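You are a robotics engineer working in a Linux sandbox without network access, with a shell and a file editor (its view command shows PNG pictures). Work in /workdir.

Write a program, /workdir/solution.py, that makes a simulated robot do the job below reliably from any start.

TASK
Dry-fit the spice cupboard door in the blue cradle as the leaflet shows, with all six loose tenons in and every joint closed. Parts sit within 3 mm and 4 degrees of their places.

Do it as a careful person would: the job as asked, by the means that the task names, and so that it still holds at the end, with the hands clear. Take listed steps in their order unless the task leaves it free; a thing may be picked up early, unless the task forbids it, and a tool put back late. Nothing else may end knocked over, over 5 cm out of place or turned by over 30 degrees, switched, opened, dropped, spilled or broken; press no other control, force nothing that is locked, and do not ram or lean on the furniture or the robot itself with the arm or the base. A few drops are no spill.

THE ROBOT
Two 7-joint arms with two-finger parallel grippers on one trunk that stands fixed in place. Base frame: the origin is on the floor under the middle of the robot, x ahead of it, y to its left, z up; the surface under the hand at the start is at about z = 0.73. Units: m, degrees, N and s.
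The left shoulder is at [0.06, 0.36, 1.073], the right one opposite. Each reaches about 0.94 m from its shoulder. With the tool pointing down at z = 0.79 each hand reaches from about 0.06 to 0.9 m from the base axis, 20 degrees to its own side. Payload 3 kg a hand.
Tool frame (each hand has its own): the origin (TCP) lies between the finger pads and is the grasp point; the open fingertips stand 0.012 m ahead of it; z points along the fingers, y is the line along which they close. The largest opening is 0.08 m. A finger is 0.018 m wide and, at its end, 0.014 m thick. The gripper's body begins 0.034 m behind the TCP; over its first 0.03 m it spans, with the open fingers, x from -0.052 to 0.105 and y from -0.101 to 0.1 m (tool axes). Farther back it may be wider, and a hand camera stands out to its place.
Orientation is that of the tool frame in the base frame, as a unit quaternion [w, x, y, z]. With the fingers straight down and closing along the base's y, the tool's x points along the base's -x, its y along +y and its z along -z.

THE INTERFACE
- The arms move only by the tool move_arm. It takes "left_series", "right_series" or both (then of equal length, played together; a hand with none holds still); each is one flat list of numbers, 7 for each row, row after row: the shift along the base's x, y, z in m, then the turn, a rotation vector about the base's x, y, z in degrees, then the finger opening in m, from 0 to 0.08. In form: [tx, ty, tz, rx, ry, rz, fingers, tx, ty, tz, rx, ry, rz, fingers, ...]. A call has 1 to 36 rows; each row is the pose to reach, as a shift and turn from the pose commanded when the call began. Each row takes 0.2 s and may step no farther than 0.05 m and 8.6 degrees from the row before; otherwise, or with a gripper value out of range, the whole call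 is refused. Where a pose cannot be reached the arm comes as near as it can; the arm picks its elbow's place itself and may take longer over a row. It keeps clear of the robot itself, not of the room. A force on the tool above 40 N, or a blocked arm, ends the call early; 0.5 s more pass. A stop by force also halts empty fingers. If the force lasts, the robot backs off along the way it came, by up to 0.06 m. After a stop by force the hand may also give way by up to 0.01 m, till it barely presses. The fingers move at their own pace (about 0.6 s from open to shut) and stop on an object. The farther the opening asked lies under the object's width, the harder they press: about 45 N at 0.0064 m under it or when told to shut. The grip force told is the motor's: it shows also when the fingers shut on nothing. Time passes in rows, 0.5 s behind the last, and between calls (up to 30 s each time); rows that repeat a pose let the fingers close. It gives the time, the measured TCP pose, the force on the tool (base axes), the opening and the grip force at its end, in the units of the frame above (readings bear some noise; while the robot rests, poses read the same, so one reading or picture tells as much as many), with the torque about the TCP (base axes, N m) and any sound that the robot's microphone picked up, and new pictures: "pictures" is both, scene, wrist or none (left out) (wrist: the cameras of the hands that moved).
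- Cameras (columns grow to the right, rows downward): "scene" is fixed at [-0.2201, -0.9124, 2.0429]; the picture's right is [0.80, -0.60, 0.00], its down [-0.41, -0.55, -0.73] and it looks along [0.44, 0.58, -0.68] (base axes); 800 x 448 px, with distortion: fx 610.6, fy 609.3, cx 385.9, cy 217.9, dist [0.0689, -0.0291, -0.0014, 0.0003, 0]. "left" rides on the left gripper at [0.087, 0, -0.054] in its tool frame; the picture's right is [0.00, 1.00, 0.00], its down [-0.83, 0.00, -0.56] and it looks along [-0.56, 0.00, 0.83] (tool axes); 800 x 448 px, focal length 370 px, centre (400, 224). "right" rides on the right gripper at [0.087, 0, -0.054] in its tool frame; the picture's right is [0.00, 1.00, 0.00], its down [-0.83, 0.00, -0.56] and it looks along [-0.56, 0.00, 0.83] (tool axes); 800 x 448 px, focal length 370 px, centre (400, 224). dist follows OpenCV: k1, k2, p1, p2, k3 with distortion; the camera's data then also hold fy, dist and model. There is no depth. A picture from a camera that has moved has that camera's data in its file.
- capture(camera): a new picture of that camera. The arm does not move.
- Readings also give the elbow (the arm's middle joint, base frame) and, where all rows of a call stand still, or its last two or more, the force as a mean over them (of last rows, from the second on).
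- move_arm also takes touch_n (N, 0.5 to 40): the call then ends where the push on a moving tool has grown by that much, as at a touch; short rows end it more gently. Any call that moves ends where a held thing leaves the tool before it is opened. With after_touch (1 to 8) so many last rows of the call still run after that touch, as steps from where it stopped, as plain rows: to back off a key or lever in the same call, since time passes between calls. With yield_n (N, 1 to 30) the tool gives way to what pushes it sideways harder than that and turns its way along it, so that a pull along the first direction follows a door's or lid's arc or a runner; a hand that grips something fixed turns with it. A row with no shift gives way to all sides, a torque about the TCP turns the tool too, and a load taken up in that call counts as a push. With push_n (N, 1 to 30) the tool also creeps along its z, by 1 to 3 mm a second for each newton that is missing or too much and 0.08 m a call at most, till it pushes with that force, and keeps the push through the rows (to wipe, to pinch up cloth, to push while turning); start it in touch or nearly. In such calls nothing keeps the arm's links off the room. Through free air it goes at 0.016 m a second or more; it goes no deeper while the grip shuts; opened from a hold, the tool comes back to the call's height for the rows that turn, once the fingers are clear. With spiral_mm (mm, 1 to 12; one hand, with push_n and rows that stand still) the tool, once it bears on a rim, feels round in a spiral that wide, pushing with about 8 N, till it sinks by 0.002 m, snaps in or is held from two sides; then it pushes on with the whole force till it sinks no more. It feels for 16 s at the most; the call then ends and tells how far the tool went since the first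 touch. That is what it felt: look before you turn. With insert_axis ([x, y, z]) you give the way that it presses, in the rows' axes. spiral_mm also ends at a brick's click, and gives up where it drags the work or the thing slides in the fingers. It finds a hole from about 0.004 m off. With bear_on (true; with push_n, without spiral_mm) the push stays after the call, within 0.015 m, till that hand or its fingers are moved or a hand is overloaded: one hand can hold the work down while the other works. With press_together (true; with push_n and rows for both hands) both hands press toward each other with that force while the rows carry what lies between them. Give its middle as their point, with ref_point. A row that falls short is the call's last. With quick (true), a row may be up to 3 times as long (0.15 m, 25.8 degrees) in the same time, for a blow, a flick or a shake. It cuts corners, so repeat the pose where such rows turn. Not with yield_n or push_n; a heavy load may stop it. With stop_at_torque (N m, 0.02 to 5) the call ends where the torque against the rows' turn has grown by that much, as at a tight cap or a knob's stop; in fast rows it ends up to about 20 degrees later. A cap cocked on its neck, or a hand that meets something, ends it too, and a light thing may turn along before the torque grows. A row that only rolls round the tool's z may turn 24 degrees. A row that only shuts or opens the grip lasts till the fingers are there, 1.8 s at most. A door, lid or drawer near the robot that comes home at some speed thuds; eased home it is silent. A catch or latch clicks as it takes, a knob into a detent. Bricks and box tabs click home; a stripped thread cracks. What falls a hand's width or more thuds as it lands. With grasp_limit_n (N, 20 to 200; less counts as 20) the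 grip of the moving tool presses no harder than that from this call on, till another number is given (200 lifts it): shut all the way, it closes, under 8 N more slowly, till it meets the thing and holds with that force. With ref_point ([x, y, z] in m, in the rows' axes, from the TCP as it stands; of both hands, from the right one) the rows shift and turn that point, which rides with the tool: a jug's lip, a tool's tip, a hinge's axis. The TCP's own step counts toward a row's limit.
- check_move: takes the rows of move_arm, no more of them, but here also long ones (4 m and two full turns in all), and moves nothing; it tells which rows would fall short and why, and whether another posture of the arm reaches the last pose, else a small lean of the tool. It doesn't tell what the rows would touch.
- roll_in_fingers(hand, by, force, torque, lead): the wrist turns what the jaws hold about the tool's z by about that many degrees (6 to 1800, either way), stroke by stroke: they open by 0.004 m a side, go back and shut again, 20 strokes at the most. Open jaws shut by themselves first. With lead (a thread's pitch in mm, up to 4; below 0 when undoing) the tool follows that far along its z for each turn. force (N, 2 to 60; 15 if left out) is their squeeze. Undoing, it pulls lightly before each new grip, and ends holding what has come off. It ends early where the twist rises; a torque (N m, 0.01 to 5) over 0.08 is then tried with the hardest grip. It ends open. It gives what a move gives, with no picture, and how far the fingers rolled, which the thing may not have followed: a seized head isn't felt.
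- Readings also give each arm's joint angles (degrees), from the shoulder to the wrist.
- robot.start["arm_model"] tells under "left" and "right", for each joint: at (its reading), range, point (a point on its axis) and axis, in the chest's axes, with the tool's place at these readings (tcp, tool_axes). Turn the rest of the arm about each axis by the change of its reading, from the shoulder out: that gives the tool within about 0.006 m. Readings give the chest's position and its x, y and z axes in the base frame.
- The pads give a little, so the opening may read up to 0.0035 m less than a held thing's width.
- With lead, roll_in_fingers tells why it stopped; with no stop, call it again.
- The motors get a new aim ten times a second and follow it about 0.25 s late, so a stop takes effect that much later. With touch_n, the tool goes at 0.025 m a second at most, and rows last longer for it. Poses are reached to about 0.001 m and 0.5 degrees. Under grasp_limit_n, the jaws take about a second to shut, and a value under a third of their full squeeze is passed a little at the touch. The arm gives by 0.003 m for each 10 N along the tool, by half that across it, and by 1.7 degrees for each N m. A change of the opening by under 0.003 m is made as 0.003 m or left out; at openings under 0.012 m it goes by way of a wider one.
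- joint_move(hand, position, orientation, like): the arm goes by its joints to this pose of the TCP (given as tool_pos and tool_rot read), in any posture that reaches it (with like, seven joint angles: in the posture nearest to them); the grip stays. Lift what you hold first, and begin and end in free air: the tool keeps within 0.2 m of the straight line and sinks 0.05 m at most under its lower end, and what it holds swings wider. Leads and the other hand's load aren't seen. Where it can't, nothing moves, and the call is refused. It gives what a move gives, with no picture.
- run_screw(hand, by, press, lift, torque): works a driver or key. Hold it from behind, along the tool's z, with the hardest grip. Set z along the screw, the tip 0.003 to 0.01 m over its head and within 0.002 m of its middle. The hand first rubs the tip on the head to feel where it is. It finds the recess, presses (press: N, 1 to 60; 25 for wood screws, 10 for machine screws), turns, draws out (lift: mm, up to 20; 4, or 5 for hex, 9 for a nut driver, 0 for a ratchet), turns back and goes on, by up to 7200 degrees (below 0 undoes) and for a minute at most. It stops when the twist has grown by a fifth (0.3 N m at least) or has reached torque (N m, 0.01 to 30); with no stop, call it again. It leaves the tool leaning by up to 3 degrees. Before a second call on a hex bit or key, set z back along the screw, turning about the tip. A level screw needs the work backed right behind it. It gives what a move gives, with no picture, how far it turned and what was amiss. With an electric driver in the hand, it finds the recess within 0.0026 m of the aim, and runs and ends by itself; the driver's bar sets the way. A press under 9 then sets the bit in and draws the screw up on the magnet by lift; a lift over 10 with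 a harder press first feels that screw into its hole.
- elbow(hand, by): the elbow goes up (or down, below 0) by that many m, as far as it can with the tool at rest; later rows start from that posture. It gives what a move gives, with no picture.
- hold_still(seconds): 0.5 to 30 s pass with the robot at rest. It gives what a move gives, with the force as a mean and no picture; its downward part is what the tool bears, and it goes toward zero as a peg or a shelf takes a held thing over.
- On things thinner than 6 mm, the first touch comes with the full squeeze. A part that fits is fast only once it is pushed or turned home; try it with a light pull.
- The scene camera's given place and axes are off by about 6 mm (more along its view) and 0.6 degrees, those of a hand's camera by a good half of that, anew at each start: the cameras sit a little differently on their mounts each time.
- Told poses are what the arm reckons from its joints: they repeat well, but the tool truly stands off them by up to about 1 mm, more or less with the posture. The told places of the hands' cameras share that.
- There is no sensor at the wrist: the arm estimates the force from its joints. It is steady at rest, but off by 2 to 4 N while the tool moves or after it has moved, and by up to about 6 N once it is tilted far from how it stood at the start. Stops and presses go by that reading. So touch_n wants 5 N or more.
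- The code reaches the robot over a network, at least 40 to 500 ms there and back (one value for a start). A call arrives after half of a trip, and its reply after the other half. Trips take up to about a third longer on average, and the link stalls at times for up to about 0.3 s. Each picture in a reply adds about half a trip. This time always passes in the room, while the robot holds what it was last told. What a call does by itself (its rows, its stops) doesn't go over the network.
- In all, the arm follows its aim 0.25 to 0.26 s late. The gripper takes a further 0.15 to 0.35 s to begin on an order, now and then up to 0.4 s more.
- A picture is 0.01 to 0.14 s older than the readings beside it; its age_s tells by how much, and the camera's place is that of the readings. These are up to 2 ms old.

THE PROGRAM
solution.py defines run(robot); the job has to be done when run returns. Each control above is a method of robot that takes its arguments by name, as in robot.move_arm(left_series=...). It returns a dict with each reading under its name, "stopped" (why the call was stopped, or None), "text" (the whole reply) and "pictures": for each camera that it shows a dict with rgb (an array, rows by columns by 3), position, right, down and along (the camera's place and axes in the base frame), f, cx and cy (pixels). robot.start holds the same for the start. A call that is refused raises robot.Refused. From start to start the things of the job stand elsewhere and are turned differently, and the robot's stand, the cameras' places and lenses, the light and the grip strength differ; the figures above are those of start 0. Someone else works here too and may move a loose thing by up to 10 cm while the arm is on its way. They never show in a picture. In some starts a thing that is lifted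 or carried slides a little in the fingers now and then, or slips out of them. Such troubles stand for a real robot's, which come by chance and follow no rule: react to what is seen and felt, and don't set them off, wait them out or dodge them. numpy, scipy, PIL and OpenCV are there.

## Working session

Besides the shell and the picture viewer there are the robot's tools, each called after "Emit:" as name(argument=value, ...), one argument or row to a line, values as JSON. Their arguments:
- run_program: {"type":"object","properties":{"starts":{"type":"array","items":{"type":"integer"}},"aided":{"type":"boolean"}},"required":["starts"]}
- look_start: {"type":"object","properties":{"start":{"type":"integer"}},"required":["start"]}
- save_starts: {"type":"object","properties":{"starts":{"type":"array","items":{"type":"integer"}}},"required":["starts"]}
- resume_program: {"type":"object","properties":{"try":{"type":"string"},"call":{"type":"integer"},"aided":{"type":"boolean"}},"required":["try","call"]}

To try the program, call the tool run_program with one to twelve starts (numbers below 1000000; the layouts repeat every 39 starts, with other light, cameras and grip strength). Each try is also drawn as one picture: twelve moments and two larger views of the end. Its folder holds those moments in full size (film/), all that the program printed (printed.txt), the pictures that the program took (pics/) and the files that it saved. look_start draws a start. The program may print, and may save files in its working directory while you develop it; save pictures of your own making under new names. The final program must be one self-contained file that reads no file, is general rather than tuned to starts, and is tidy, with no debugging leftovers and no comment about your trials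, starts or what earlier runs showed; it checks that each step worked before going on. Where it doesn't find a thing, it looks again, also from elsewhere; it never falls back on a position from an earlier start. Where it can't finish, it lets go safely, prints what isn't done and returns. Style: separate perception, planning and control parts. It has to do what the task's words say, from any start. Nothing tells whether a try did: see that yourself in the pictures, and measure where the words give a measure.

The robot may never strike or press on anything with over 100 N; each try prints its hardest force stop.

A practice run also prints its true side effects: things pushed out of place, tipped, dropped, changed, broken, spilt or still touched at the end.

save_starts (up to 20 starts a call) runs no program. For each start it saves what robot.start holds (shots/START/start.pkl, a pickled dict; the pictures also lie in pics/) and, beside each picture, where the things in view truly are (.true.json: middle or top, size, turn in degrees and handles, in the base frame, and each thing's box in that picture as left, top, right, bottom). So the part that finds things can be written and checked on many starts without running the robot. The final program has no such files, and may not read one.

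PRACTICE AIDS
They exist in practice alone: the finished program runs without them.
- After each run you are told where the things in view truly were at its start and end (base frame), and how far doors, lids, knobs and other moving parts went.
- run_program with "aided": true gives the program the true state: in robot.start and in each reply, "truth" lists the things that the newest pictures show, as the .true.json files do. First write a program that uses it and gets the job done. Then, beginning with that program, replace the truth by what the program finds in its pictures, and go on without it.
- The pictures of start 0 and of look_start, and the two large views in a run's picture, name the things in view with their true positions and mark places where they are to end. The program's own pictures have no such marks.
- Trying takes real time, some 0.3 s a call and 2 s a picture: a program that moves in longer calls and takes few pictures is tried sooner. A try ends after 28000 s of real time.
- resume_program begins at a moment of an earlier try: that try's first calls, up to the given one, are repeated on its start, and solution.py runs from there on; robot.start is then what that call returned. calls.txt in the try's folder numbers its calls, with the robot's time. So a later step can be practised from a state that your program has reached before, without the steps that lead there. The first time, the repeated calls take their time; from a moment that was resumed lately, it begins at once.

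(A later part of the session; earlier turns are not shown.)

View /workdir/v/a.png

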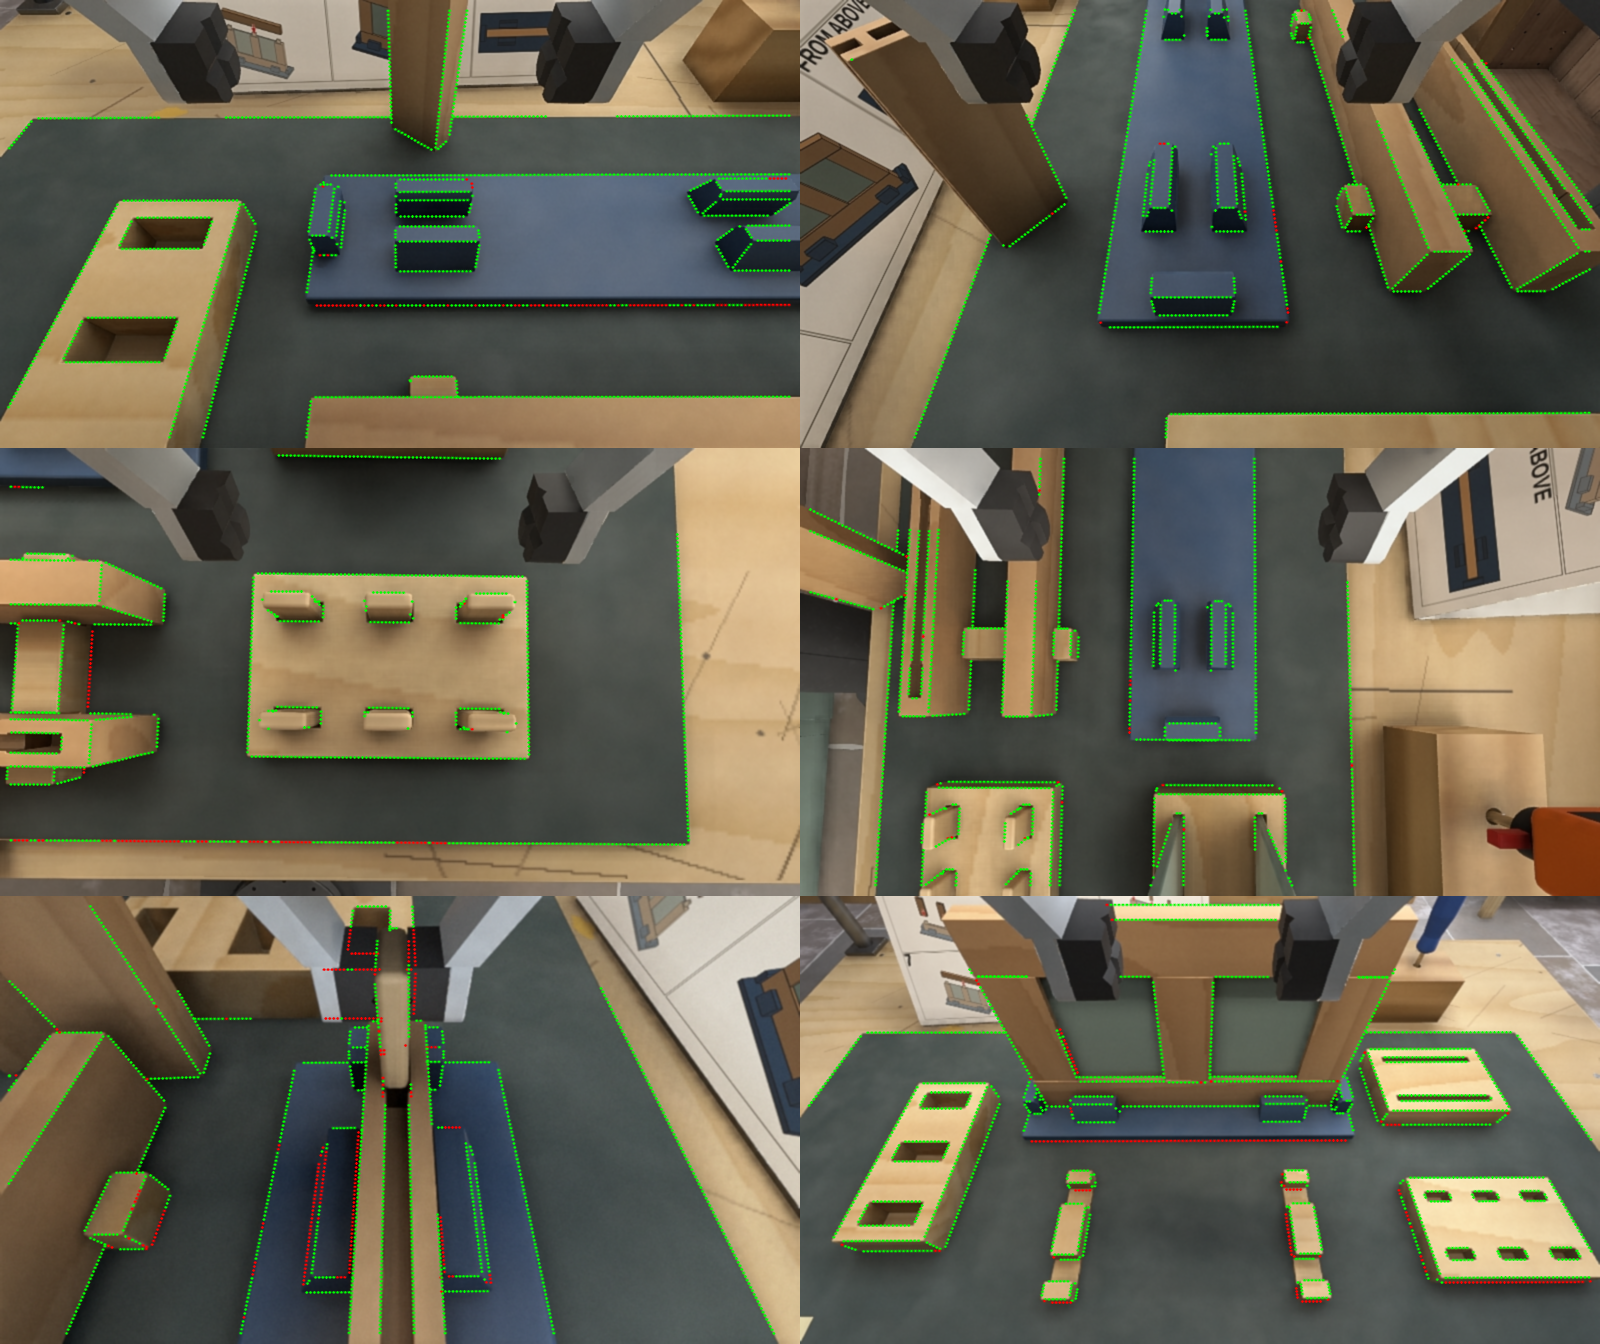

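```bash
cd /workdir; ls; ls src dev runs; cat src/a_geometry.py; cat src/c_fit.py
```

```text
all.txt
dev
mont.py
pics
runs
shots
solution.py
src
start0
v
dev:
__pycache__
geofit.py
mont.py
rect.py
xlib.py

runs:
003_start13
004_start0
005_start0
006_start19
007_start19
008_start19
009_start19

src:
a_geometry.py
c_fit.py
"""Dry-fit the spice cupboard door in the blue cradle, in the order of the leaflet.

The file has four parts: geometry (shapes of the kit), perception (fitting those
shapes to the hand cameras' pictures), planning (grasps, reach, clearance) and
control (arm moves and the job itself).

Poses of things are kept in the kit frame: origin on the board under the middle
of the cradle, x away from the robot, y along the cradle to the left, z up.
Lengths are in m, angles in degrees unless a name says otherwise.
"""
import itertools

import cv2
import numpy as np
from scipy.spatial import cKDTree
from scipy.spatial.transform import Rotation

# =============================================================================
# Geometry
# =============================================================================

MM = 0.001
DEG = np.pi / 180
X, Y, Z = np.eye(3)


def rotation(rotvec):
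    return Rotation.from_rotvec(np.array(rotvec, float)).as_matrix()


def rotvec_of(matrix):
    return Rotation.from_matrix(matrix).as_rotvec()


def turn(axis, degrees):
    return rotation(axis * degrees * DEG)


def unit(v):
    return v / np.maximum(np.linalg.norm(v, axis=-1, keepdims=True), 1e-12)


class Pose:
    """A rigid transform; `a @ b` chains two of them and `a(points)` maps points."""

    def __init__(self, t=(0, 0, 0), R=None):
        self.t = np.array(t, float)
        self.R = np.eye(3) if R is None else np.array(R, float)

    def __matmul__(self, other):
        return Pose(self.R @ other.t + self.t, self.R @ other.R)

    def __call__(self, points):
        return np.asarray(points) @ self.R.T + self.t

    @property
    def inv(self):
        return Pose(-self.R.T @ self.t, self.R.T)

    @property
    def yaw(self):
        return np.arctan2(self.R[1, 0], self.R[0, 0]) / DEG

    @property
    def lean(self):
        """Angle between this pose's z axis and the vertical."""
        return np.arccos(np.clip(self.R[2, 2], -1, 1)) / DEG

    def shifted(self, by):
        return Pose(self.t + by, self.R)

    def nudged(self, step):
        """Moved by a shift and a turn (radians), both in its own axes."""
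        return self @ Pose(step[:3], rotation(step[3:]))

    def step_to(self, other):
        rel = self.inv @ other
        return np.r_[rel.t, rotvec_of(rel.R)]


def upright(x, y, z, yaw=0.0):
    return Pose((x, y, z), turn(Z, yaw))


class Shape:
    """Straight edges (to match pictures) and solid boxes (for hiding and clearance).

    An edge holds its two ends, the normals of the two faces that meet there and
    its rounding radius. The builders take millimetres.
    """

    def __init__(self):
        self.edges = np.zeros((0, 4, 3))
        self.radii = np.zeros(0)
        self.boxes = np.zeros((0, 2, 3))

    def edge(self, a, b, n1, n2, radius=0.0):
        row = [np.array(a) * MM, np.array(b) * MM, n1, n2]
        self.edges = np.concatenate([self.edges, [row]])
        self.radii = np.append(self.radii, radius * MM)

    def solid(self, xs, ys, zs):
        box = np.sort(np.array([xs, ys, zs], float), axis=1).T * MM
        self.boxes = np.concatenate([self.boxes, [box]])
        return self

    def prism(self, outline, axis, span, radius=0.0):
        """Edges of an outline, given in the two axes that follow `axis`, drawn out along it."""
        w, u, v = np.roll(np.eye(3), -axis, axis=0)
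        corners = np.array([a * u + b * v for a, b in outline])
        following = np.roll(corners, -1, axis=0)
        sense = np.sign(np.cross(corners, following).sum(axis=0) @ w)
        normals = unit(np.cross(following - corners, w)) * sense
        low, high = sorted(span)
        for i, (a, b) in enumerate(zip(corners, following)):
            self.edge(a + low * w, b + low * w, normals[i], -w, radius)
            self.edge(a + high * w, b + high * w, normals[i], w, radius)
            if np.cross(normals[i - 1], normals[i]) @ w * sense > 0:
                self.edge(a + low * w, a + high * w, normals[i - 1], normals[i], radius)
        return self

    def block(self, xs, ys, zs, radius=0.0):
        (x0, x1), (y0, y1), span = [(min(s) + radius, max(s) - radius) for s in (xs, ys, zs)]
        self.prism([(x0, y0), (x1, y0), (x1, y1), (x0, y1)], 2, span, radius)
        return self.solid(*[(min(s) + radius / 2, max(s) - radius / 2) for s in (xs, ys, zs)])

    def line(self, a, b, z):
        """An edge drawn on a level face: the top face if z is above zero, else the bottom."""
        up = Z * np.sign(z)
        self.edge((*a, z), (*b, z), up, up)

    def mouth(self, x, y, size_x, size_y, z):
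        """The rim of a rectangular pocket."""
        corners = [(x + i * size_x / 2, y + j * size_y / 2) for i, j in ((-1, -1), (1, -1), (1, 1), (-1, 1))]
        for a, b in zip(corners, corners[1:] + corners[:1]):
            self.line(a, b, z)
        return self


# =============================================================================
# Perception
# =============================================================================

class Body:
    """A shape at a pose: in the kit frame, or in the tool frame of `holder`."""

    def __init__(self, kind, pose):
        self.kind = kind
        self.pose = pose
        self.holder = None

    @property
    def shape(self):
        return SHAPES[self.kind]

    @property
    def size(self):
        return SIZES[self.kind]


def finger_shape(gap):
    """Generous solids around both fingers, in the tool frame."""
    shape, half = Shape(), gap / MM / 2
    for side in (-1, 1):
        shape.solid((-10.5, 10.5), (side * (half + 0.8), side * (half + 17)), (-10, 14))
        shape.solid((-13, 13), (side * (half + 5), side * (half + 32)), (-40, -4))
    return shape


class Calibration:
    """What is known of one arm: its camera's true mount and where it sees the kit."""

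    def __init__(self, told_mount):
        self.told_mount = told_mount
        self.mount = told_mount
        self.kit = None
        self.covariance = None

    def start_from(self, kit):
        self.mount, self.kit = self.told_mount, kit
        self.covariance = np.diag(np.r_[spread(4, 0.5), spread((8, 8, 3), (0.2, 0.2, 1.5))] ** 2)


def spread(shift_mm, turn_deg):
    """Standard deviations of the six freedoms of a pose."""
    return np.r_[np.ones(3) * shift_mm * MM, np.ones(3) * turn_deg * DEG]


ARM_ERROR = spread(0.7, 0.12)


class View:
    """A hand camera's picture, with the estimate of where the tool truly was."""

    def __init__(self, picture, hand, gap, calibration):
        self.hand = hand
        self.calibration = calibration
        self.fingers = finger_shape(gap)
        self.image = cv2.GaussianBlur(np.asarray(picture["rgb"], np.float32), (0, 0), 0.7)
        self.height, self.width = self.image.shape[:2]
        self.focal = picture["f"]
        self.centre = np.array([picture["cx"], picture["cy"]]) - 0.5
        self.told = camera_pose(picture) @ calibration.told_mount.inv
        self.arm_error = Pose()
        self.gradient = None

    @property
    def tool(self):
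        return self.calibration.kit.inv @ self.told @ self.arm_error

    @property
    def camera(self):
        return self.tool @ self.calibration.mount

    @property
    def frame(self):
        """Maps kit poses to the arm's own readings, as they hold near this view."""
        return self.told @ self.tool.inv

    def to_camera(self, body):
        return (self.calibration.mount if body.holder else self.camera).inv @ body.pose

    def pixels(self, points):
        return points[..., :2] / np.maximum(points[..., 2:], 1e-3) * self.focal + self.centre

    def colours(self, pixels):
        """Colours at an array of pixel positions of shape (rows, columns, 2)."""
        return cv2.remap(self.image, pixels.astype(np.float32), None, cv2.INTER_LINEAR)

    def sees(self, points):
        """Which kit points lie inside the picture and not behind the fingers."""
        local = self.camera.inv(points)
        px = self.pixels(local)
        inside = (local[:, 2] > 0.02) & (px > 4).all(1) & (px < (self.width - 5, self.height - 5)).all(1)
        return inside & ~hidden(local, self.calibration.mount.inv, self.fingers.boxes)

    def contrast(self, pixels, normals):
        """Edge strength, 0 to 1, across the given directions; blurred for coarse searches."""
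        if self.gradient is None:
            soft = np.log(cv2.GaussianBlur(self.image, (0, 0), 1.0) + 20)
            self.gradient = np.stack(np.gradient(soft, axis=(1, 0)), axis=-1)
        u = np.clip(np.rint(pixels[..., 0]).astype(int), 0, self.width - 1)
        v = np.clip(np.rint(pixels[..., 1]).astype(int), 0, self.height - 1)
        slope = self.gradient[v, u]
        across = np.linalg.norm((slope * normals[..., None, :]).sum(-1), axis=-1)
        total = np.sqrt((slope ** 2).sum((-1, -2)))
        return (across / (total + 1e-6)) ** 4 * across / (across + 0.08)


def camera_pose(picture):
    axes = np.array([picture["right"], picture["down"], picture["along"]]).T
    return Pose(picture["position"], Rotation.from_matrix(axes).as_matrix())


def hidden(points, pose, boxes, slack=0.25 * MM):
    """Which points (camera frame) lie behind or inside boxes that stand at `pose`."""
    origin = pose.inv.t
    rays = points @ pose.R
    rays = np.where(np.abs(rays) < 1e-9, 1e-9, rays)[:, None]
    a, b = (boxes[:, 0] + slack - origin) / rays, (boxes[:, 1] - slack - origin) / rays
    enter, leave = np.minimum(a, b).max(-1), np.maximum(a, b).min(-1)
    return ((enter < leave) & (enter < 1) & (leave > 0)).any(-1)


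def edge_points(view, body, pitch):
    """Points along the edges of a body that face the camera: body points, directions, edge numbers."""
    pose = view.to_camera(body)
    edges, radii = body.shape.edges, body.shape.radii
    eye = pose.inv.t
    along = unit(edges[:, 1] - edges[:, 0])
    sight = eye - edges[:, 0]
    front = (edges[:, 2:] * sight[:, None]).sum(-1) > 0
    shown = np.where(radii > 0, front[:, 0] != front[:, 1], front.any(1))
    outward = unit(np.cross(along, sight))
    outward *= np.sign((outward * edges[:, 2:].sum(1)).sum(-1))[:, None] * radii[:, None]
    a, b = pose(edges[:, 0] + outward), pose(edges[:, 1] + outward)

    wide, high = (view.centre - 6) / view.focal
    walls = np.array([[1, 0, wide], [-1, 0, wide], [0, 1, high], [0, -1, high]])
    da, db = a @ walls.T, b @ walls.T
    cut = da / np.where(np.abs(da - db) < 1e-12, 1e-12, da - db)
    first, last = np.where(da < 0, cut, 0).max(1), np.where(db < 0, cut, 1).min(1)
    shown &= ~((da < 0) & (db < 0)).any(1) & (first < last)
    a, b = a + (b - a) * first[:, None], a + (b - a) * last[:, None]
    length = np.linalg.norm(view.pixels(a) - view.pixels(b), axis=1)
    counts = np.where(shown & (length > 6), np.ceil((length - 5) / pitch), 0).astype(int)

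    number = np.repeat(np.arange(len(edges)), counts)
    rank = np.arange(counts.sum()) - np.repeat(np.cumsum(counts) - counts, counts)
    a, b, length = a[number], b[number], length[number]
    s = ((2.5 + (length - 5) * (rank + 0.5) / counts[number]) / length)[:, None]
    s = s * a[:, 2:] / (s * a[:, 2:] + (1 - s) * b[:, 2:])
    return pose.inv(a + (b - a) * s), along[number], number


def image_normals(points, directions):
    """Unit normals, in the picture, of lines through camera-frame points."""
    return unit(np.cross(points, directions)[..., :2])


class Samples:
    """The edge points of some bodies that a view should show, with the image edges near them."""

    def __init__(self, view, bodies, others=(), pitch=4.0):
        self.view, self.bodies = view, list(bodies)
        found = [edge_points(view, body, pitch) for body in self.bodies]
        self.local, self.along, self.edge = (np.concatenate(column) for column in zip(*found))
        self.owner = np.concatenate([np.full(len(f[0]), i) for i, f in enumerate(found)])
        points = self.points()
        clear = ~hidden(points, view.calibration.mount.inv, view.fingers.boxes)
        for body in dict.fromkeys([*self.bodies, *others]):
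            clear &= ~hidden(points, view.to_camera(body), body.shape.boxes)
        self.keep(clear)
        self.keep(~self.crowded(pitch))

    def keep(self, chosen):
        self.local, self.along = self.local[chosen], self.along[chosen]
        self.edge, self.owner = self.edge[chosen], self.owner[chosen]
        points, directions = self.points(), self.along.copy()
        for i, body in enumerate(self.bodies):
            directions[self.owner == i] = self.along[self.owner == i] @ self.view.to_camera(body).R.T
        self.pixels, self.normals = self.view.pixels(points), image_normals(points, directions)

    def points(self):
        points = np.zeros_like(self.local)
        for i, body in enumerate(self.bodies):
            points[self.owner == i] = self.view.to_camera(body)(self.local[self.owner == i])
        return points

    def crowded(self, pitch):
        """Points with another, parallel edge so near that the two blur into one."""
        i, j = cKDTree(self.pixels).query_pairs(pitch + 1, output_type="ndarray").T
        apart = np.abs(((self.pixels[i] - self.pixels[j]) * self.normals[i]).sum(1))
        parallel = np.abs((self.normals[i] * self.normals[j]).sum(1)) > 0.9
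        close = parallel & (apart > 0.5) & (apart < 2.8)
        return np.isin(np.arange(len(self.local)), np.r_[i[close], j[close]])

    def search(self, reach):
        """Find the image edges within `reach` pixels of each point, across its edge."""
        offsets = np.arange(-reach - 2, reach + 2.1, 0.5)
        line = self.pixels[:, None] + offsets[:, None] * self.normals[:, None]
        tangent = (self.normals[:, ::-1] * (1, -1))[:, None]
        profile = sum(self.view.colours(line + k * tangent) for k in (-1.5, -0.5, 0.5, 1.5)) / 4
        slope = np.linalg.norm(profile[:, 3:] - profile[:, :-3], axis=-1)
        offsets = (offsets[3:] + offsets[:-3]) / 2
        level = (profile[:, 3:] + profile[:, :-3]).mean(-1) / 2
        before, here, after = slope[:, :-2], slope[:, 1:-1], slope[:, 2:]
        strongest = cv2.dilate(slope, np.ones((1, 15), np.uint8))[:, 1:-1]
        peak = (here >= before) & (here > after) & (here > 0.35 * strongest) & (here > 5)
        relative = here / (level[:, 1:-1] + 25)
        self.strength = np.where(peak, relative ** 2 / (relative ** 2 + 0.1 ** 2), 0)
        bend = np.minimum(before - 2 * here + after, -1e-6)
        self.found = offsets[1:-1] + 0.25 * np.clip((before - after) / bend, -1, 1)

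    def match(self, blur):
        """Each point's distance to its image edge, in pixels, and the trust in that match."""
        moved = ((self.view.pixels(self.points()) - self.pixels) * self.normals).sum(1)
        misses = self.found - moved[:, None]
        weights = self.strength * np.exp(-0.5 * (misses / blur) ** 2)
        total = weights.sum(1)
        return (weights * misses).sum(1) / (total + 1e-9), total / (total + 0.08)

    def jacobian(self, points, frame):
        """Pixel motion across the edges per nudge of a frame (given in camera axes) that carries them."""
        pull = np.c_[self.normals, -(self.normals * points[:, :2]).sum(1) / points[:, 2]]
        pull *= self.view.focal / points[:, 2:]
        return np.c_[pull @ frame.R, np.cross(points - frame.t, pull) @ frame.R]

    def weights(self):
        """Points of one edge err together, so a long edge counts for less than its points."""
        _, group, size = np.unique(self.owner * 1000 + self.edge, return_inverse=True, return_counts=True)
        return 1 / (0.5 ** 2 + 0.12 ** 2 * size[group])


class Evidence:
    """How well a picture bears out a body's pose."""

    def __init__(self, points=0, share=0.0, error=None):
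        self.points, self.share, self.error = points, share, error

    def confirms(self, points=12, share=0.6):
        return self.points >= points and self.share >= share


def fit_view(view, bodies, loose, arm_error=ARM_ERROR, calibrate=False, blur=2.5):
    """Adjust the view and the `loose` bodies (body: spread) till their edges match the picture.

    With `calibrate`, the camera's mount and the kit's place are adjusted as well.
    Returns the Evidence for each body.
    """
    cal = view.calibration
    unknown = [(view, "arm_error")] + [(body, "pose") for body in loose]
    variance = np.concatenate([arm_error, *loose.values()]) ** 2
    information = np.diag(1 / variance)
    if calibrate:
        unknown += [(cal, "mount"), (cal, "kit")]
        information = np.pad(information, (0, 12))
        information[-12:, -12:] = np.linalg.inv(cal.covariance)
    priors = [getattr(*slot) for slot in unknown]

    for schedule in (np.geomspace(blur, 1.2, 7), np.geomspace(1.2, 0.6, 5)):
        samples = Samples(view, bodies)
        if len(samples.local) < 4:
            return {body: Evidence() for body in bodies}
        samples.search(np.ceil(2.5 * schedule[0]))
        standing = np.array([not body.holder for body in bodies])[samples.owner, None]
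        for width in schedule:
            points = samples.points()
            columns = [-samples.jacobian(points, cal.mount.inv) * standing]
            columns += [samples.jacobian(points, view.to_camera(body)) * (samples.owner == bodies.index(body))[:, None]
                        for body in loose]
            if calibrate:
                columns += [-samples.jacobian(points, Pose()), samples.jacobian(points, view.camera.inv) * standing]
            J = np.hstack(columns)
            misses, trust = samples.match(width)
            weighted = J.T * trust * samples.weights()
            drift = np.concatenate([prior.step_to(getattr(*slot)) for prior, slot in zip(priors, unknown)])
            covariance = np.linalg.inv(weighted @ J + information)
            step = covariance @ (weighted @ misses - information @ drift)
            for slot, part in zip(unknown, step.reshape(-1, 6)):
                setattr(*slot, getattr(*slot).nudged(part))
    if calibrate:
        cal.covariance = covariance[-12:, -12:]

    misses, trust = samples.match(0.8)
    agree = (trust > 0.5) & (np.abs(misses) < 1.0)
    errors = dict(zip(loose, np.sqrt(np.diag(covariance)).reshape(-1, 6)[1:]))
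    return {body: Evidence(int((samples.owner == i).sum()),
                           float(agree[samples.owner == i].sum() / max((samples.owner == i).sum(), 1)),
                           errors.get(body))
            for i, body in enumerate(bodies)}
```

```bash
cd /workdir; cat dev/geofit.py; cat dev/xlib.py; cat solution.py
```

```text
import sys,pickle,numpy as np,cv2
exec(open('/workdir/src/a_geometry.py').read()); exec(open('/workdir/src/c_fit.py').read())
G=dict(rx0=-170,rx1=10,ry0=235,ry1=315,rz=32,rpx=23,rpy=51,rp0=-15,rp1=-80,rp2=-145,rpc=275,
 px0=-30,px1=70,py0=-360,py1=-220,pz=28,psx=8,psy=106,
 tx0=-200,tx1=-105,ty0=-362,ty1=-222,tz=20,tpx=10,tpy=24,
 sx0=-218,sx1=-96,sy0=98,sy1=121,sz=20,sn=11,
 cz=12,cr=2,by0=82,by1=132,bi=10.7,bt0=14,bt1=23,bo=29,bz=36,bc=31,
 ei=166,et=170,eo=182,ex=20,ec=31,
 mw=8.8,ml=23,gw=7.2,gd=8,tr=2.0,pr=2.0,ms=141)
def build(g):
    class A: pass
    g_=A(); g_.__dict__.update(g); g=g_
    k=Shape()
    k.block((g.rx0,g.rx1),(g.ry0,g.ry1),(0,g.rz))
    for x in (g.rp0,g.rp1,g.rp2): k.mouth(x,g.rpc,g.rpx,g.rpy,g.rz)
    k.block((g.px0,g.px1),(g.py0,g.py1),(0,g.pz))
    for x in (-10,50): k.mouth(x,-290,g.psx,g.psy,g.pz)
    k.block((g.tx0,g.tx1),(g.ty0,g.ty1),(0,g.tz))
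    for x in (-180,-125):
        for y in (-245,-292,-339): k.mouth(x,y,g.tpx,g.tpy,g.tz)
    for s in (-1,1):
        for xs in ((g.sx0,-190-g.sn),(-190+g.sn,-120-g.sn),(-120+g.sn,g.sx1)): k.block(xs,(s*g.sy0,s*g.sy1),(0,g.sz))
    k.block((-50,50),(-185,185),(0,g.cz),g.cr)
    for s in (-1,1):
        for t in (-1,1):
            k.prism([(g.cz,t*g.bi),(g.bc,t*g.bi),(g.bz,t*g.bt0),(g.bz,t*g.bt1),(g.cz,t*g.bo)],1,(s*g.by0,s*g.by1)).solid((t*g.bi,t*g.bt1),(s*g.by0,s*g.by1),(g.cz,g.bc))
        k.prism([(s*g.ei,g.cz),(s*g.ei,g.ec),(s*g.et,g.bz),(s*g.eo,g.bz),(s*g.eo,g.cz)],0,(-g.ex,g.ex)).solid((-g.ex,g.ex),(s*g.ei,s*g.eo),(g.cz,g.ec))
    for a,b in (((-250,-460),(-250,460)),((130,-460),(130,460)),((-250,460),(130,460)),((-250,-460),(130,-460))): k.line(a,b,1e-3)
    st=Shape().block((-165,165),(-10,10),(-22.5,22.5))
    for s in (-1,1):
        for c in (-g.ms,0,g.ms): st.line((c-g.ml/2,s*g.mw/2),(c+g.ml/2,s*g.mw/2),22.5)
        st.line((s*(g.ms+g.ml/2),-g.mw/2),(s*(g.ms+g.ml/2),g.mw/2),22.5)
        for t in (-1,1): st.line((t*g.ml/2,s*g.gw/2),(t*(g.ms-g.ml/2),s*g.gw/2),22.5)
    def rail(sides):
        r=Shape(); o=[]
        for s in (1,-1):
            o+=[(s*24,-s*10)]+([(s*24,-s*g.gw/2),(s*(24-g.gd),-s*g.gw/2),(s*(24-g.gd),s*g.gw/2),(s*24,s*g.gw/2)] if s in sides else [])+[(s*24,s*10)]
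        r.prism(o,2,(-62.5,62.5)).mouth(0,0,g.ml,g.mw,62.5)
        r.solid((-24+(g.gd if -1 in sides else 0),24-g.gd),(-10,10),(-62.5,62.5))
        for s in (-1,1): r.solid((-24,24),(s*g.gw/2,s*10),(-62.5,62.5))
        return r
    return {'kit':k,'stile':st,'end':rail((1,)),'twin':rail((1,-1)),'tenon':Shape().block((-11,11),(-4,4),(-20,20),g.tr),'panel':Shape().block((-52,52),(-3,3),(-69,69),g.pr)}
SHAPES=build(G)
KIND={'grooved stile':'stile','end rail':'end','twin groove rail':'twin','loose tenon':'tenon','painted door panel':'panel'}
def told_mount(start,h):
    am=start['arm_model'][h]; ch=Pose(start['chest position'],Rotation.from_matrix(np.array(start['chest axes']).T).as_matrix())
    q=start[h+'_tool_rot']; tool=Pose(start[h+'_tool_pos'],Rotation.from_quat([*q[1:],q[0]]).as_matrix())
    return tool.inv@camera_pose(start['pictures'][h])
def draw(view,bodies,scale=1):
    s=Samples(view,bodies); s.search(3); m,t=s.match(0.8)
    im=cv2.resize(np.clip(view.image[...,::-1],0,255).astype('u1'),None,fx=scale,fy=scale,interpolation=cv2.INTER_CUBIC)
    for p,mm,tt in zip(s.pixels,m,t):
        cv2.circle(im,tuple(int(round(((v+0.5)*scale-0.5)*16)) for v in p),12*scale//1 if scale==1 else 18,(0,255,0) if tt>0.5 and abs(mm)<1 else (0,0,255),-1,cv2.LINE_AA,4)
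    return im
if __name__=='__main__':
    data=[]
    for s,runs,org in ((0,['004_start0'],(0.685,0.06,0.739)),(19,['006_start19','007_start19','009_start19'],(0.635,0.01,0.739))):
        start=pickle.load(open(f'/workdir/shots/{s}/start.pkl','rb'))
        cal={h:Calibration(told_mount(start,h)) for h in ('left','right')}
        for c in cal.values(): c.start_from(Pose(org)); c.covariance[6:,6:]=np.diag(spread(1,0.1)**2); print(c.told_mount.t,rotvec_of(c.told_mount.R)/DEG)
        for r in runs:
            for o in pickle.load(open(f'/workdir/runs/{r}/explore.pkl','rb')):
                for h,p in o['pictures'].items():
                    gap=o.get(h+'_finger_gap',0.04)
                    v=View(p,h,gap,cal[h])
                    if v.camera.R[2,2]>-0.7 and s==0: continue
                    B=[Body('kit',Pose())]
                    for t in o['truth']:
                        if t['name'] in KIND:
                            R=turn(Z,t['yaw'])@turn(X,180 if t['tilt']>170 else (-2 if t['tilt']==2 and 'panel' in t['name'] else 0)*-1)
                            B.append(Body(KIND[t['name']],Pose(np.array(t['centre'])-org,R)))
                    data.append((v,B))
    print(len(data))
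    for it in range(4):
        for c in {v.calibration for v,B in data}: c.covariance=np.diag(np.r_[spread(3 if it==0 else 1,0.4),spread(1,0.1)]**2)
        for v,B in data:
            v.arm_error=Pose()
            e=fit_view(v,B,{b:spread(0.5,0.5) for b in B[1:]},calibrate=True,blur=5 if it==0 else 2.5)
        # geometry step with the views' and bodies' errors marginalised
        keys=list(G); H=np.eye(len(keys))/(3.0**2); bvec=np.zeros(len(keys)); rr=[]
        base=build(G); pert=[build({**G,k:G[k]+0.1}) for k in keys]
        for v,B in data:
            fit_view(v,B,{b:spread(0.5,0.5) for b in B[1:]})
            s=Samples(v,B); s.search(6); m,t=s.match((2.5,1.5,1,0.8)[it]); pts=s.points(); Jg=np.zeros((len(m),len(keys)))
            for i,b in enumerate(B):
                sel=s.owner==i
                if not sel.any(): continue
                pose=v.to_camera(b); eye=pose.inv.t; E=base[b.kind].edges[s.edge[sel]]
                L=E[:,1]-E[:,0]; u=(((s.local[sel]-E[:,0])*L).sum(1)/(L*L).sum(1))[:,None]
                off=s.local[sel]-(E[:,0]+u*L); r0=base[b.kind].radii[s.edge[sel]][:,None]
                for j,P in enumerate(pert):
                    E2=P[b.kind].edges[s.edge[sel]]; r1=P[b.kind].radii[s.edge[sel]][:,None]
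                    q=E2[:,0]+u*(E2[:,1]-E2[:,0])+off*np.where(r0>0,r1/np.maximum(r0,1e-9),0)
                    Jg[sel,j]=((v.pixels(pose(q))-v.pixels(pts[sel]))*s.normals[sel]).sum(1)/0.1
            Jv=np.hstack([-s.jacobian(pts,v.calibration.mount.inv)]+[s.jacobian(pts,v.to_camera(b))*(s.owner==i+1)[:,None] for i,b in enumerate(B[1:])])
            w=t*s.weights(); A=(Jv.T*w)@Jv+np.diag(1/np.concatenate([ARM_ERROR]+[spread(0.5,0.5)]*(len(B)-1))**2); C=(Jg.T*w)@Jv
            H+=(Jg.T*w)@Jg-C@np.linalg.solve(A,C.T); bvec+=(Jg.T*w)@m; rr.append(np.sqrt((t*m*m).sum()/t.sum()))
        d=np.linalg.solve(H,bvec); sd=np.sqrt(np.diag(np.linalg.inv(H)))
        for k,x in zip(keys,d): G[k]+=x
        SHAPES.update(build(G)); print(it,'rms',np.mean(rr),'maxstep',np.abs(d).max())
    print(' '.join('%s=%.2f(%.2f)'%(k,G[k],x) for k,x in zip(keys,sd)))
    for c in dict.fromkeys(v.calibration for v,B in data):
        print('mount',np.round(c.told_mount.step_to(c.mount)/spread(1,1),2),'kit',np.round(c.kit.t,4),np.round(rotvec_of(c.kit.R)/DEG,2))
        print('  arm err sd',np.round(np.std([Pose().step_to(v.arm_error)/spread(1,1) for v,B in data if v.calibration is c],axis=0),2))
    from mont import mont
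    mont([draw(*data[i]) for i in (0,2,10,14,24,len(data)-2)],'/workdir/v/a.png')
import numpy as np, pickle, os, sys, time
from scipy.spatial.transform import Rotation as Rot
def q2R(q): return Rot.from_quat([q[1],q[2],q[3],q[0]]).as_matrix()
DOWN=np.diag([-1.,1,-1])
def ori(yaw=0,pitch=0,roll=0):
    return Rot.from_euler('z',yaw,degrees=True).as_matrix()@Rot.from_euler('y',pitch,degrees=True).as_matrix()@Rot.from_euler('x',roll,degrees=True).as_matrix()@DOWN
class Arm:
    verbose=False
    def __init__(s,robot,h):
        s.r=robot;s.h=h;s.last=robot.start;s.g=0.08
        s.sync()
    def sync(s):
        s.p=np.array(s.last[s.h+'_tool_pos']);s.R=q2R(s.last[s.h+'_tool_rot'])
    def rows(s,p,R,step=0.04,hold=1):
        d=np.array(p)-s.p; rv=Rot.from_matrix(R@s.R.T).as_rotvec(degrees=True)
        n=int(max(1,np.ceil(np.linalg.norm(d)/step),np.ceil(np.linalg.norm(rv)/8)))
        rows=[]
        for k in list(range(1,n+1))+[n]*hold:
            rows+=list(d*k/n)+list(rv*k/n)+[s.g]
        return [float(x) for x in rows]
    def go(s,p=None,R=None,pic=None,g=None,step=0.04,hold=1,**kw):
        if g is not None: s.g=g
        p=s.p.copy() if p is None else np.array(p,float)
        R=s.R if R is None else R
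        kw[s.h+'_series']=s.rows(p,R,step,hold)
        if pic: kw['pictures']=pic
        t=time.time()
        s.last=l=s.r.move_arm(**kw)
        s.p=p;s.R=R
        e=np.array(l[s.h+'_tool_pos'])-p
        if s.verbose or l['stopped'] or 'push_n' in kw: print(s.h[0],l[s.h+'_tool_pos'],'err',np.round(e*1000,1),'F',l[s.h+'_contact_force'],'gap',l[s.h+'_finger_gap'],l['stopped'] or '',l['clock'])
        if 'push_n' in kw: print('   ',l['text'].split('chest axes')[1].split('\n',1)[1:])
        if l['stopped'] or 'push_n' in kw: s.p=np.array(l[s.h+'_tool_pos'])
        return l
import sys; sys.path.insert(0,'/workdir/dev')
from xlib import *
def tr(l,names):
    for t in l.get('truth',[]):
        if any(n in t['name'] for n in names) and 'size' in t and abs(t['centre'][0]-0.635)<0.01 and t['centre'][2]>0.85: print('     T',t['name'],t['centre'],t['yaw'],t['tilt'],t['foot_top_z'])
def run(robot):
    cx,cy=0.635,0.01
    L=Arm(robot,'left');R=Arm(robot,'right'); out=[]
    L.g=0.04;R.g=0.025
    def snap(a,n):
        l=robot.capture(camera=a.h); out.append(l); tr(l,n)
    def down(a,zs):
        s=''
        for z in zs:
            l=a.go([a.p[0],a.p[1],z],step=0.005,hold=0); s+=' %.1f:%s'%(l[a.h+'_tool_pos'][2]*1000,l[a.h+'_contact_force'])
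            if l[a.h+'_contact_force'][2]>25: break
        print(s)
    R.go([0.45,-0.35,1.08],ori(90))
    for (x,y,gy,sy) in ((0.51,0.204,3,-0.141),(0.556,0.371,-50,0),(0.437,0.222,-118,0.141)):
        L.go([x,y,1.0],ori(gy),g=0.04)
        L.go([x,y,0.852]); L.go(g=0,hold=0)
        L.go([x,y,1.07]); L.go([cx,cy+sy+0.002,1.07],ori(-90))
        L.go([cx+0.0005,cy+sy+0.002,0.95])
        down(L,[0.915,0.911,0.908,0.904,0.9,0.896])
        L.go(g=0.04,hold=0); L.go([L.p[0],L.p[1],1.07])
    L.go([0.45,0.4,1.08])
    for px,sy in ((-0.015,0.0705),(0.045,-0.0705)):
        R.go([cx+px,cy-0.29,1.0],ori(90),g=0.03)
        R.go([cx+px,cy-0.29,0.872]); R.go(g=0,hold=0)
        R.go([cx+px,cy-0.29,1.08]); R.go([cx+0.0005,cy+sy+0.001,1.08])
        R.go([cx+0.0005,cy+sy+0.001,1.055])
        down(R,[1.045,0.92,0.915])
        R.go(g=0.02,hold=0); R.go(R.p+[0,0,0.06]); snap(R,['panel','rail'])
    for ty,sy in ((-0.245,0.142),(-0.292,0.001),(-0.339,-0.141)):
        R.go([R.p[0],R.p[1],1.0]); R.go([cx-0.125,cy+ty,1.0],g=0.025)
        R.go([cx-0.125,cy+ty,0.778]); R.go(g=0,hold=0)
        R.go([cx-0.125,cy+ty,1.0]); R.go([cx+0.0005,cy+sy,1.0]); R.go([cx+0.0005,cy+sy,0.96])
        down(R,[0.95,0.93,0.922])
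        R.go(g=0.02,hold=0); R.go(R.p+[0,0,0.06]); snap(R,['tenon'])
    R.go([R.p[0],R.p[1],1.02]); R.go([0.45,-0.35,1.08])
    L.go([cx-0.12,cy,1.05],ori(-90)); L.go([cx-0.12,cy,0.9])
    L.go([cx-0.12,cy,0.775]); L.go(g=0,hold=0); L.go([cx-0.12,cy,1.02]); L.go([cx+0.0005,cy+0.001,1.02])
    L.go([cx+0.0005,cy+0.001,0.98]); snap(L,['stile'])
    down(L,[0.972,0.969,0.966,0.963,0.96,0.957,0.954,0.951,0.948,0.945,0.942])
    L.go(g=0.04,hold=0); L.go(L.p+[0,0,0.06]); snap(L,['stile'])
    L.go([0.45,0.0,1.05],ori(0)); snap(L,['stile','rail','panel'])
    L.go([0.5,0.0,0.95],ori(0,-30)); snap(L,[])
    pickle.dump(out,open('explore.pkl','wb'))
```

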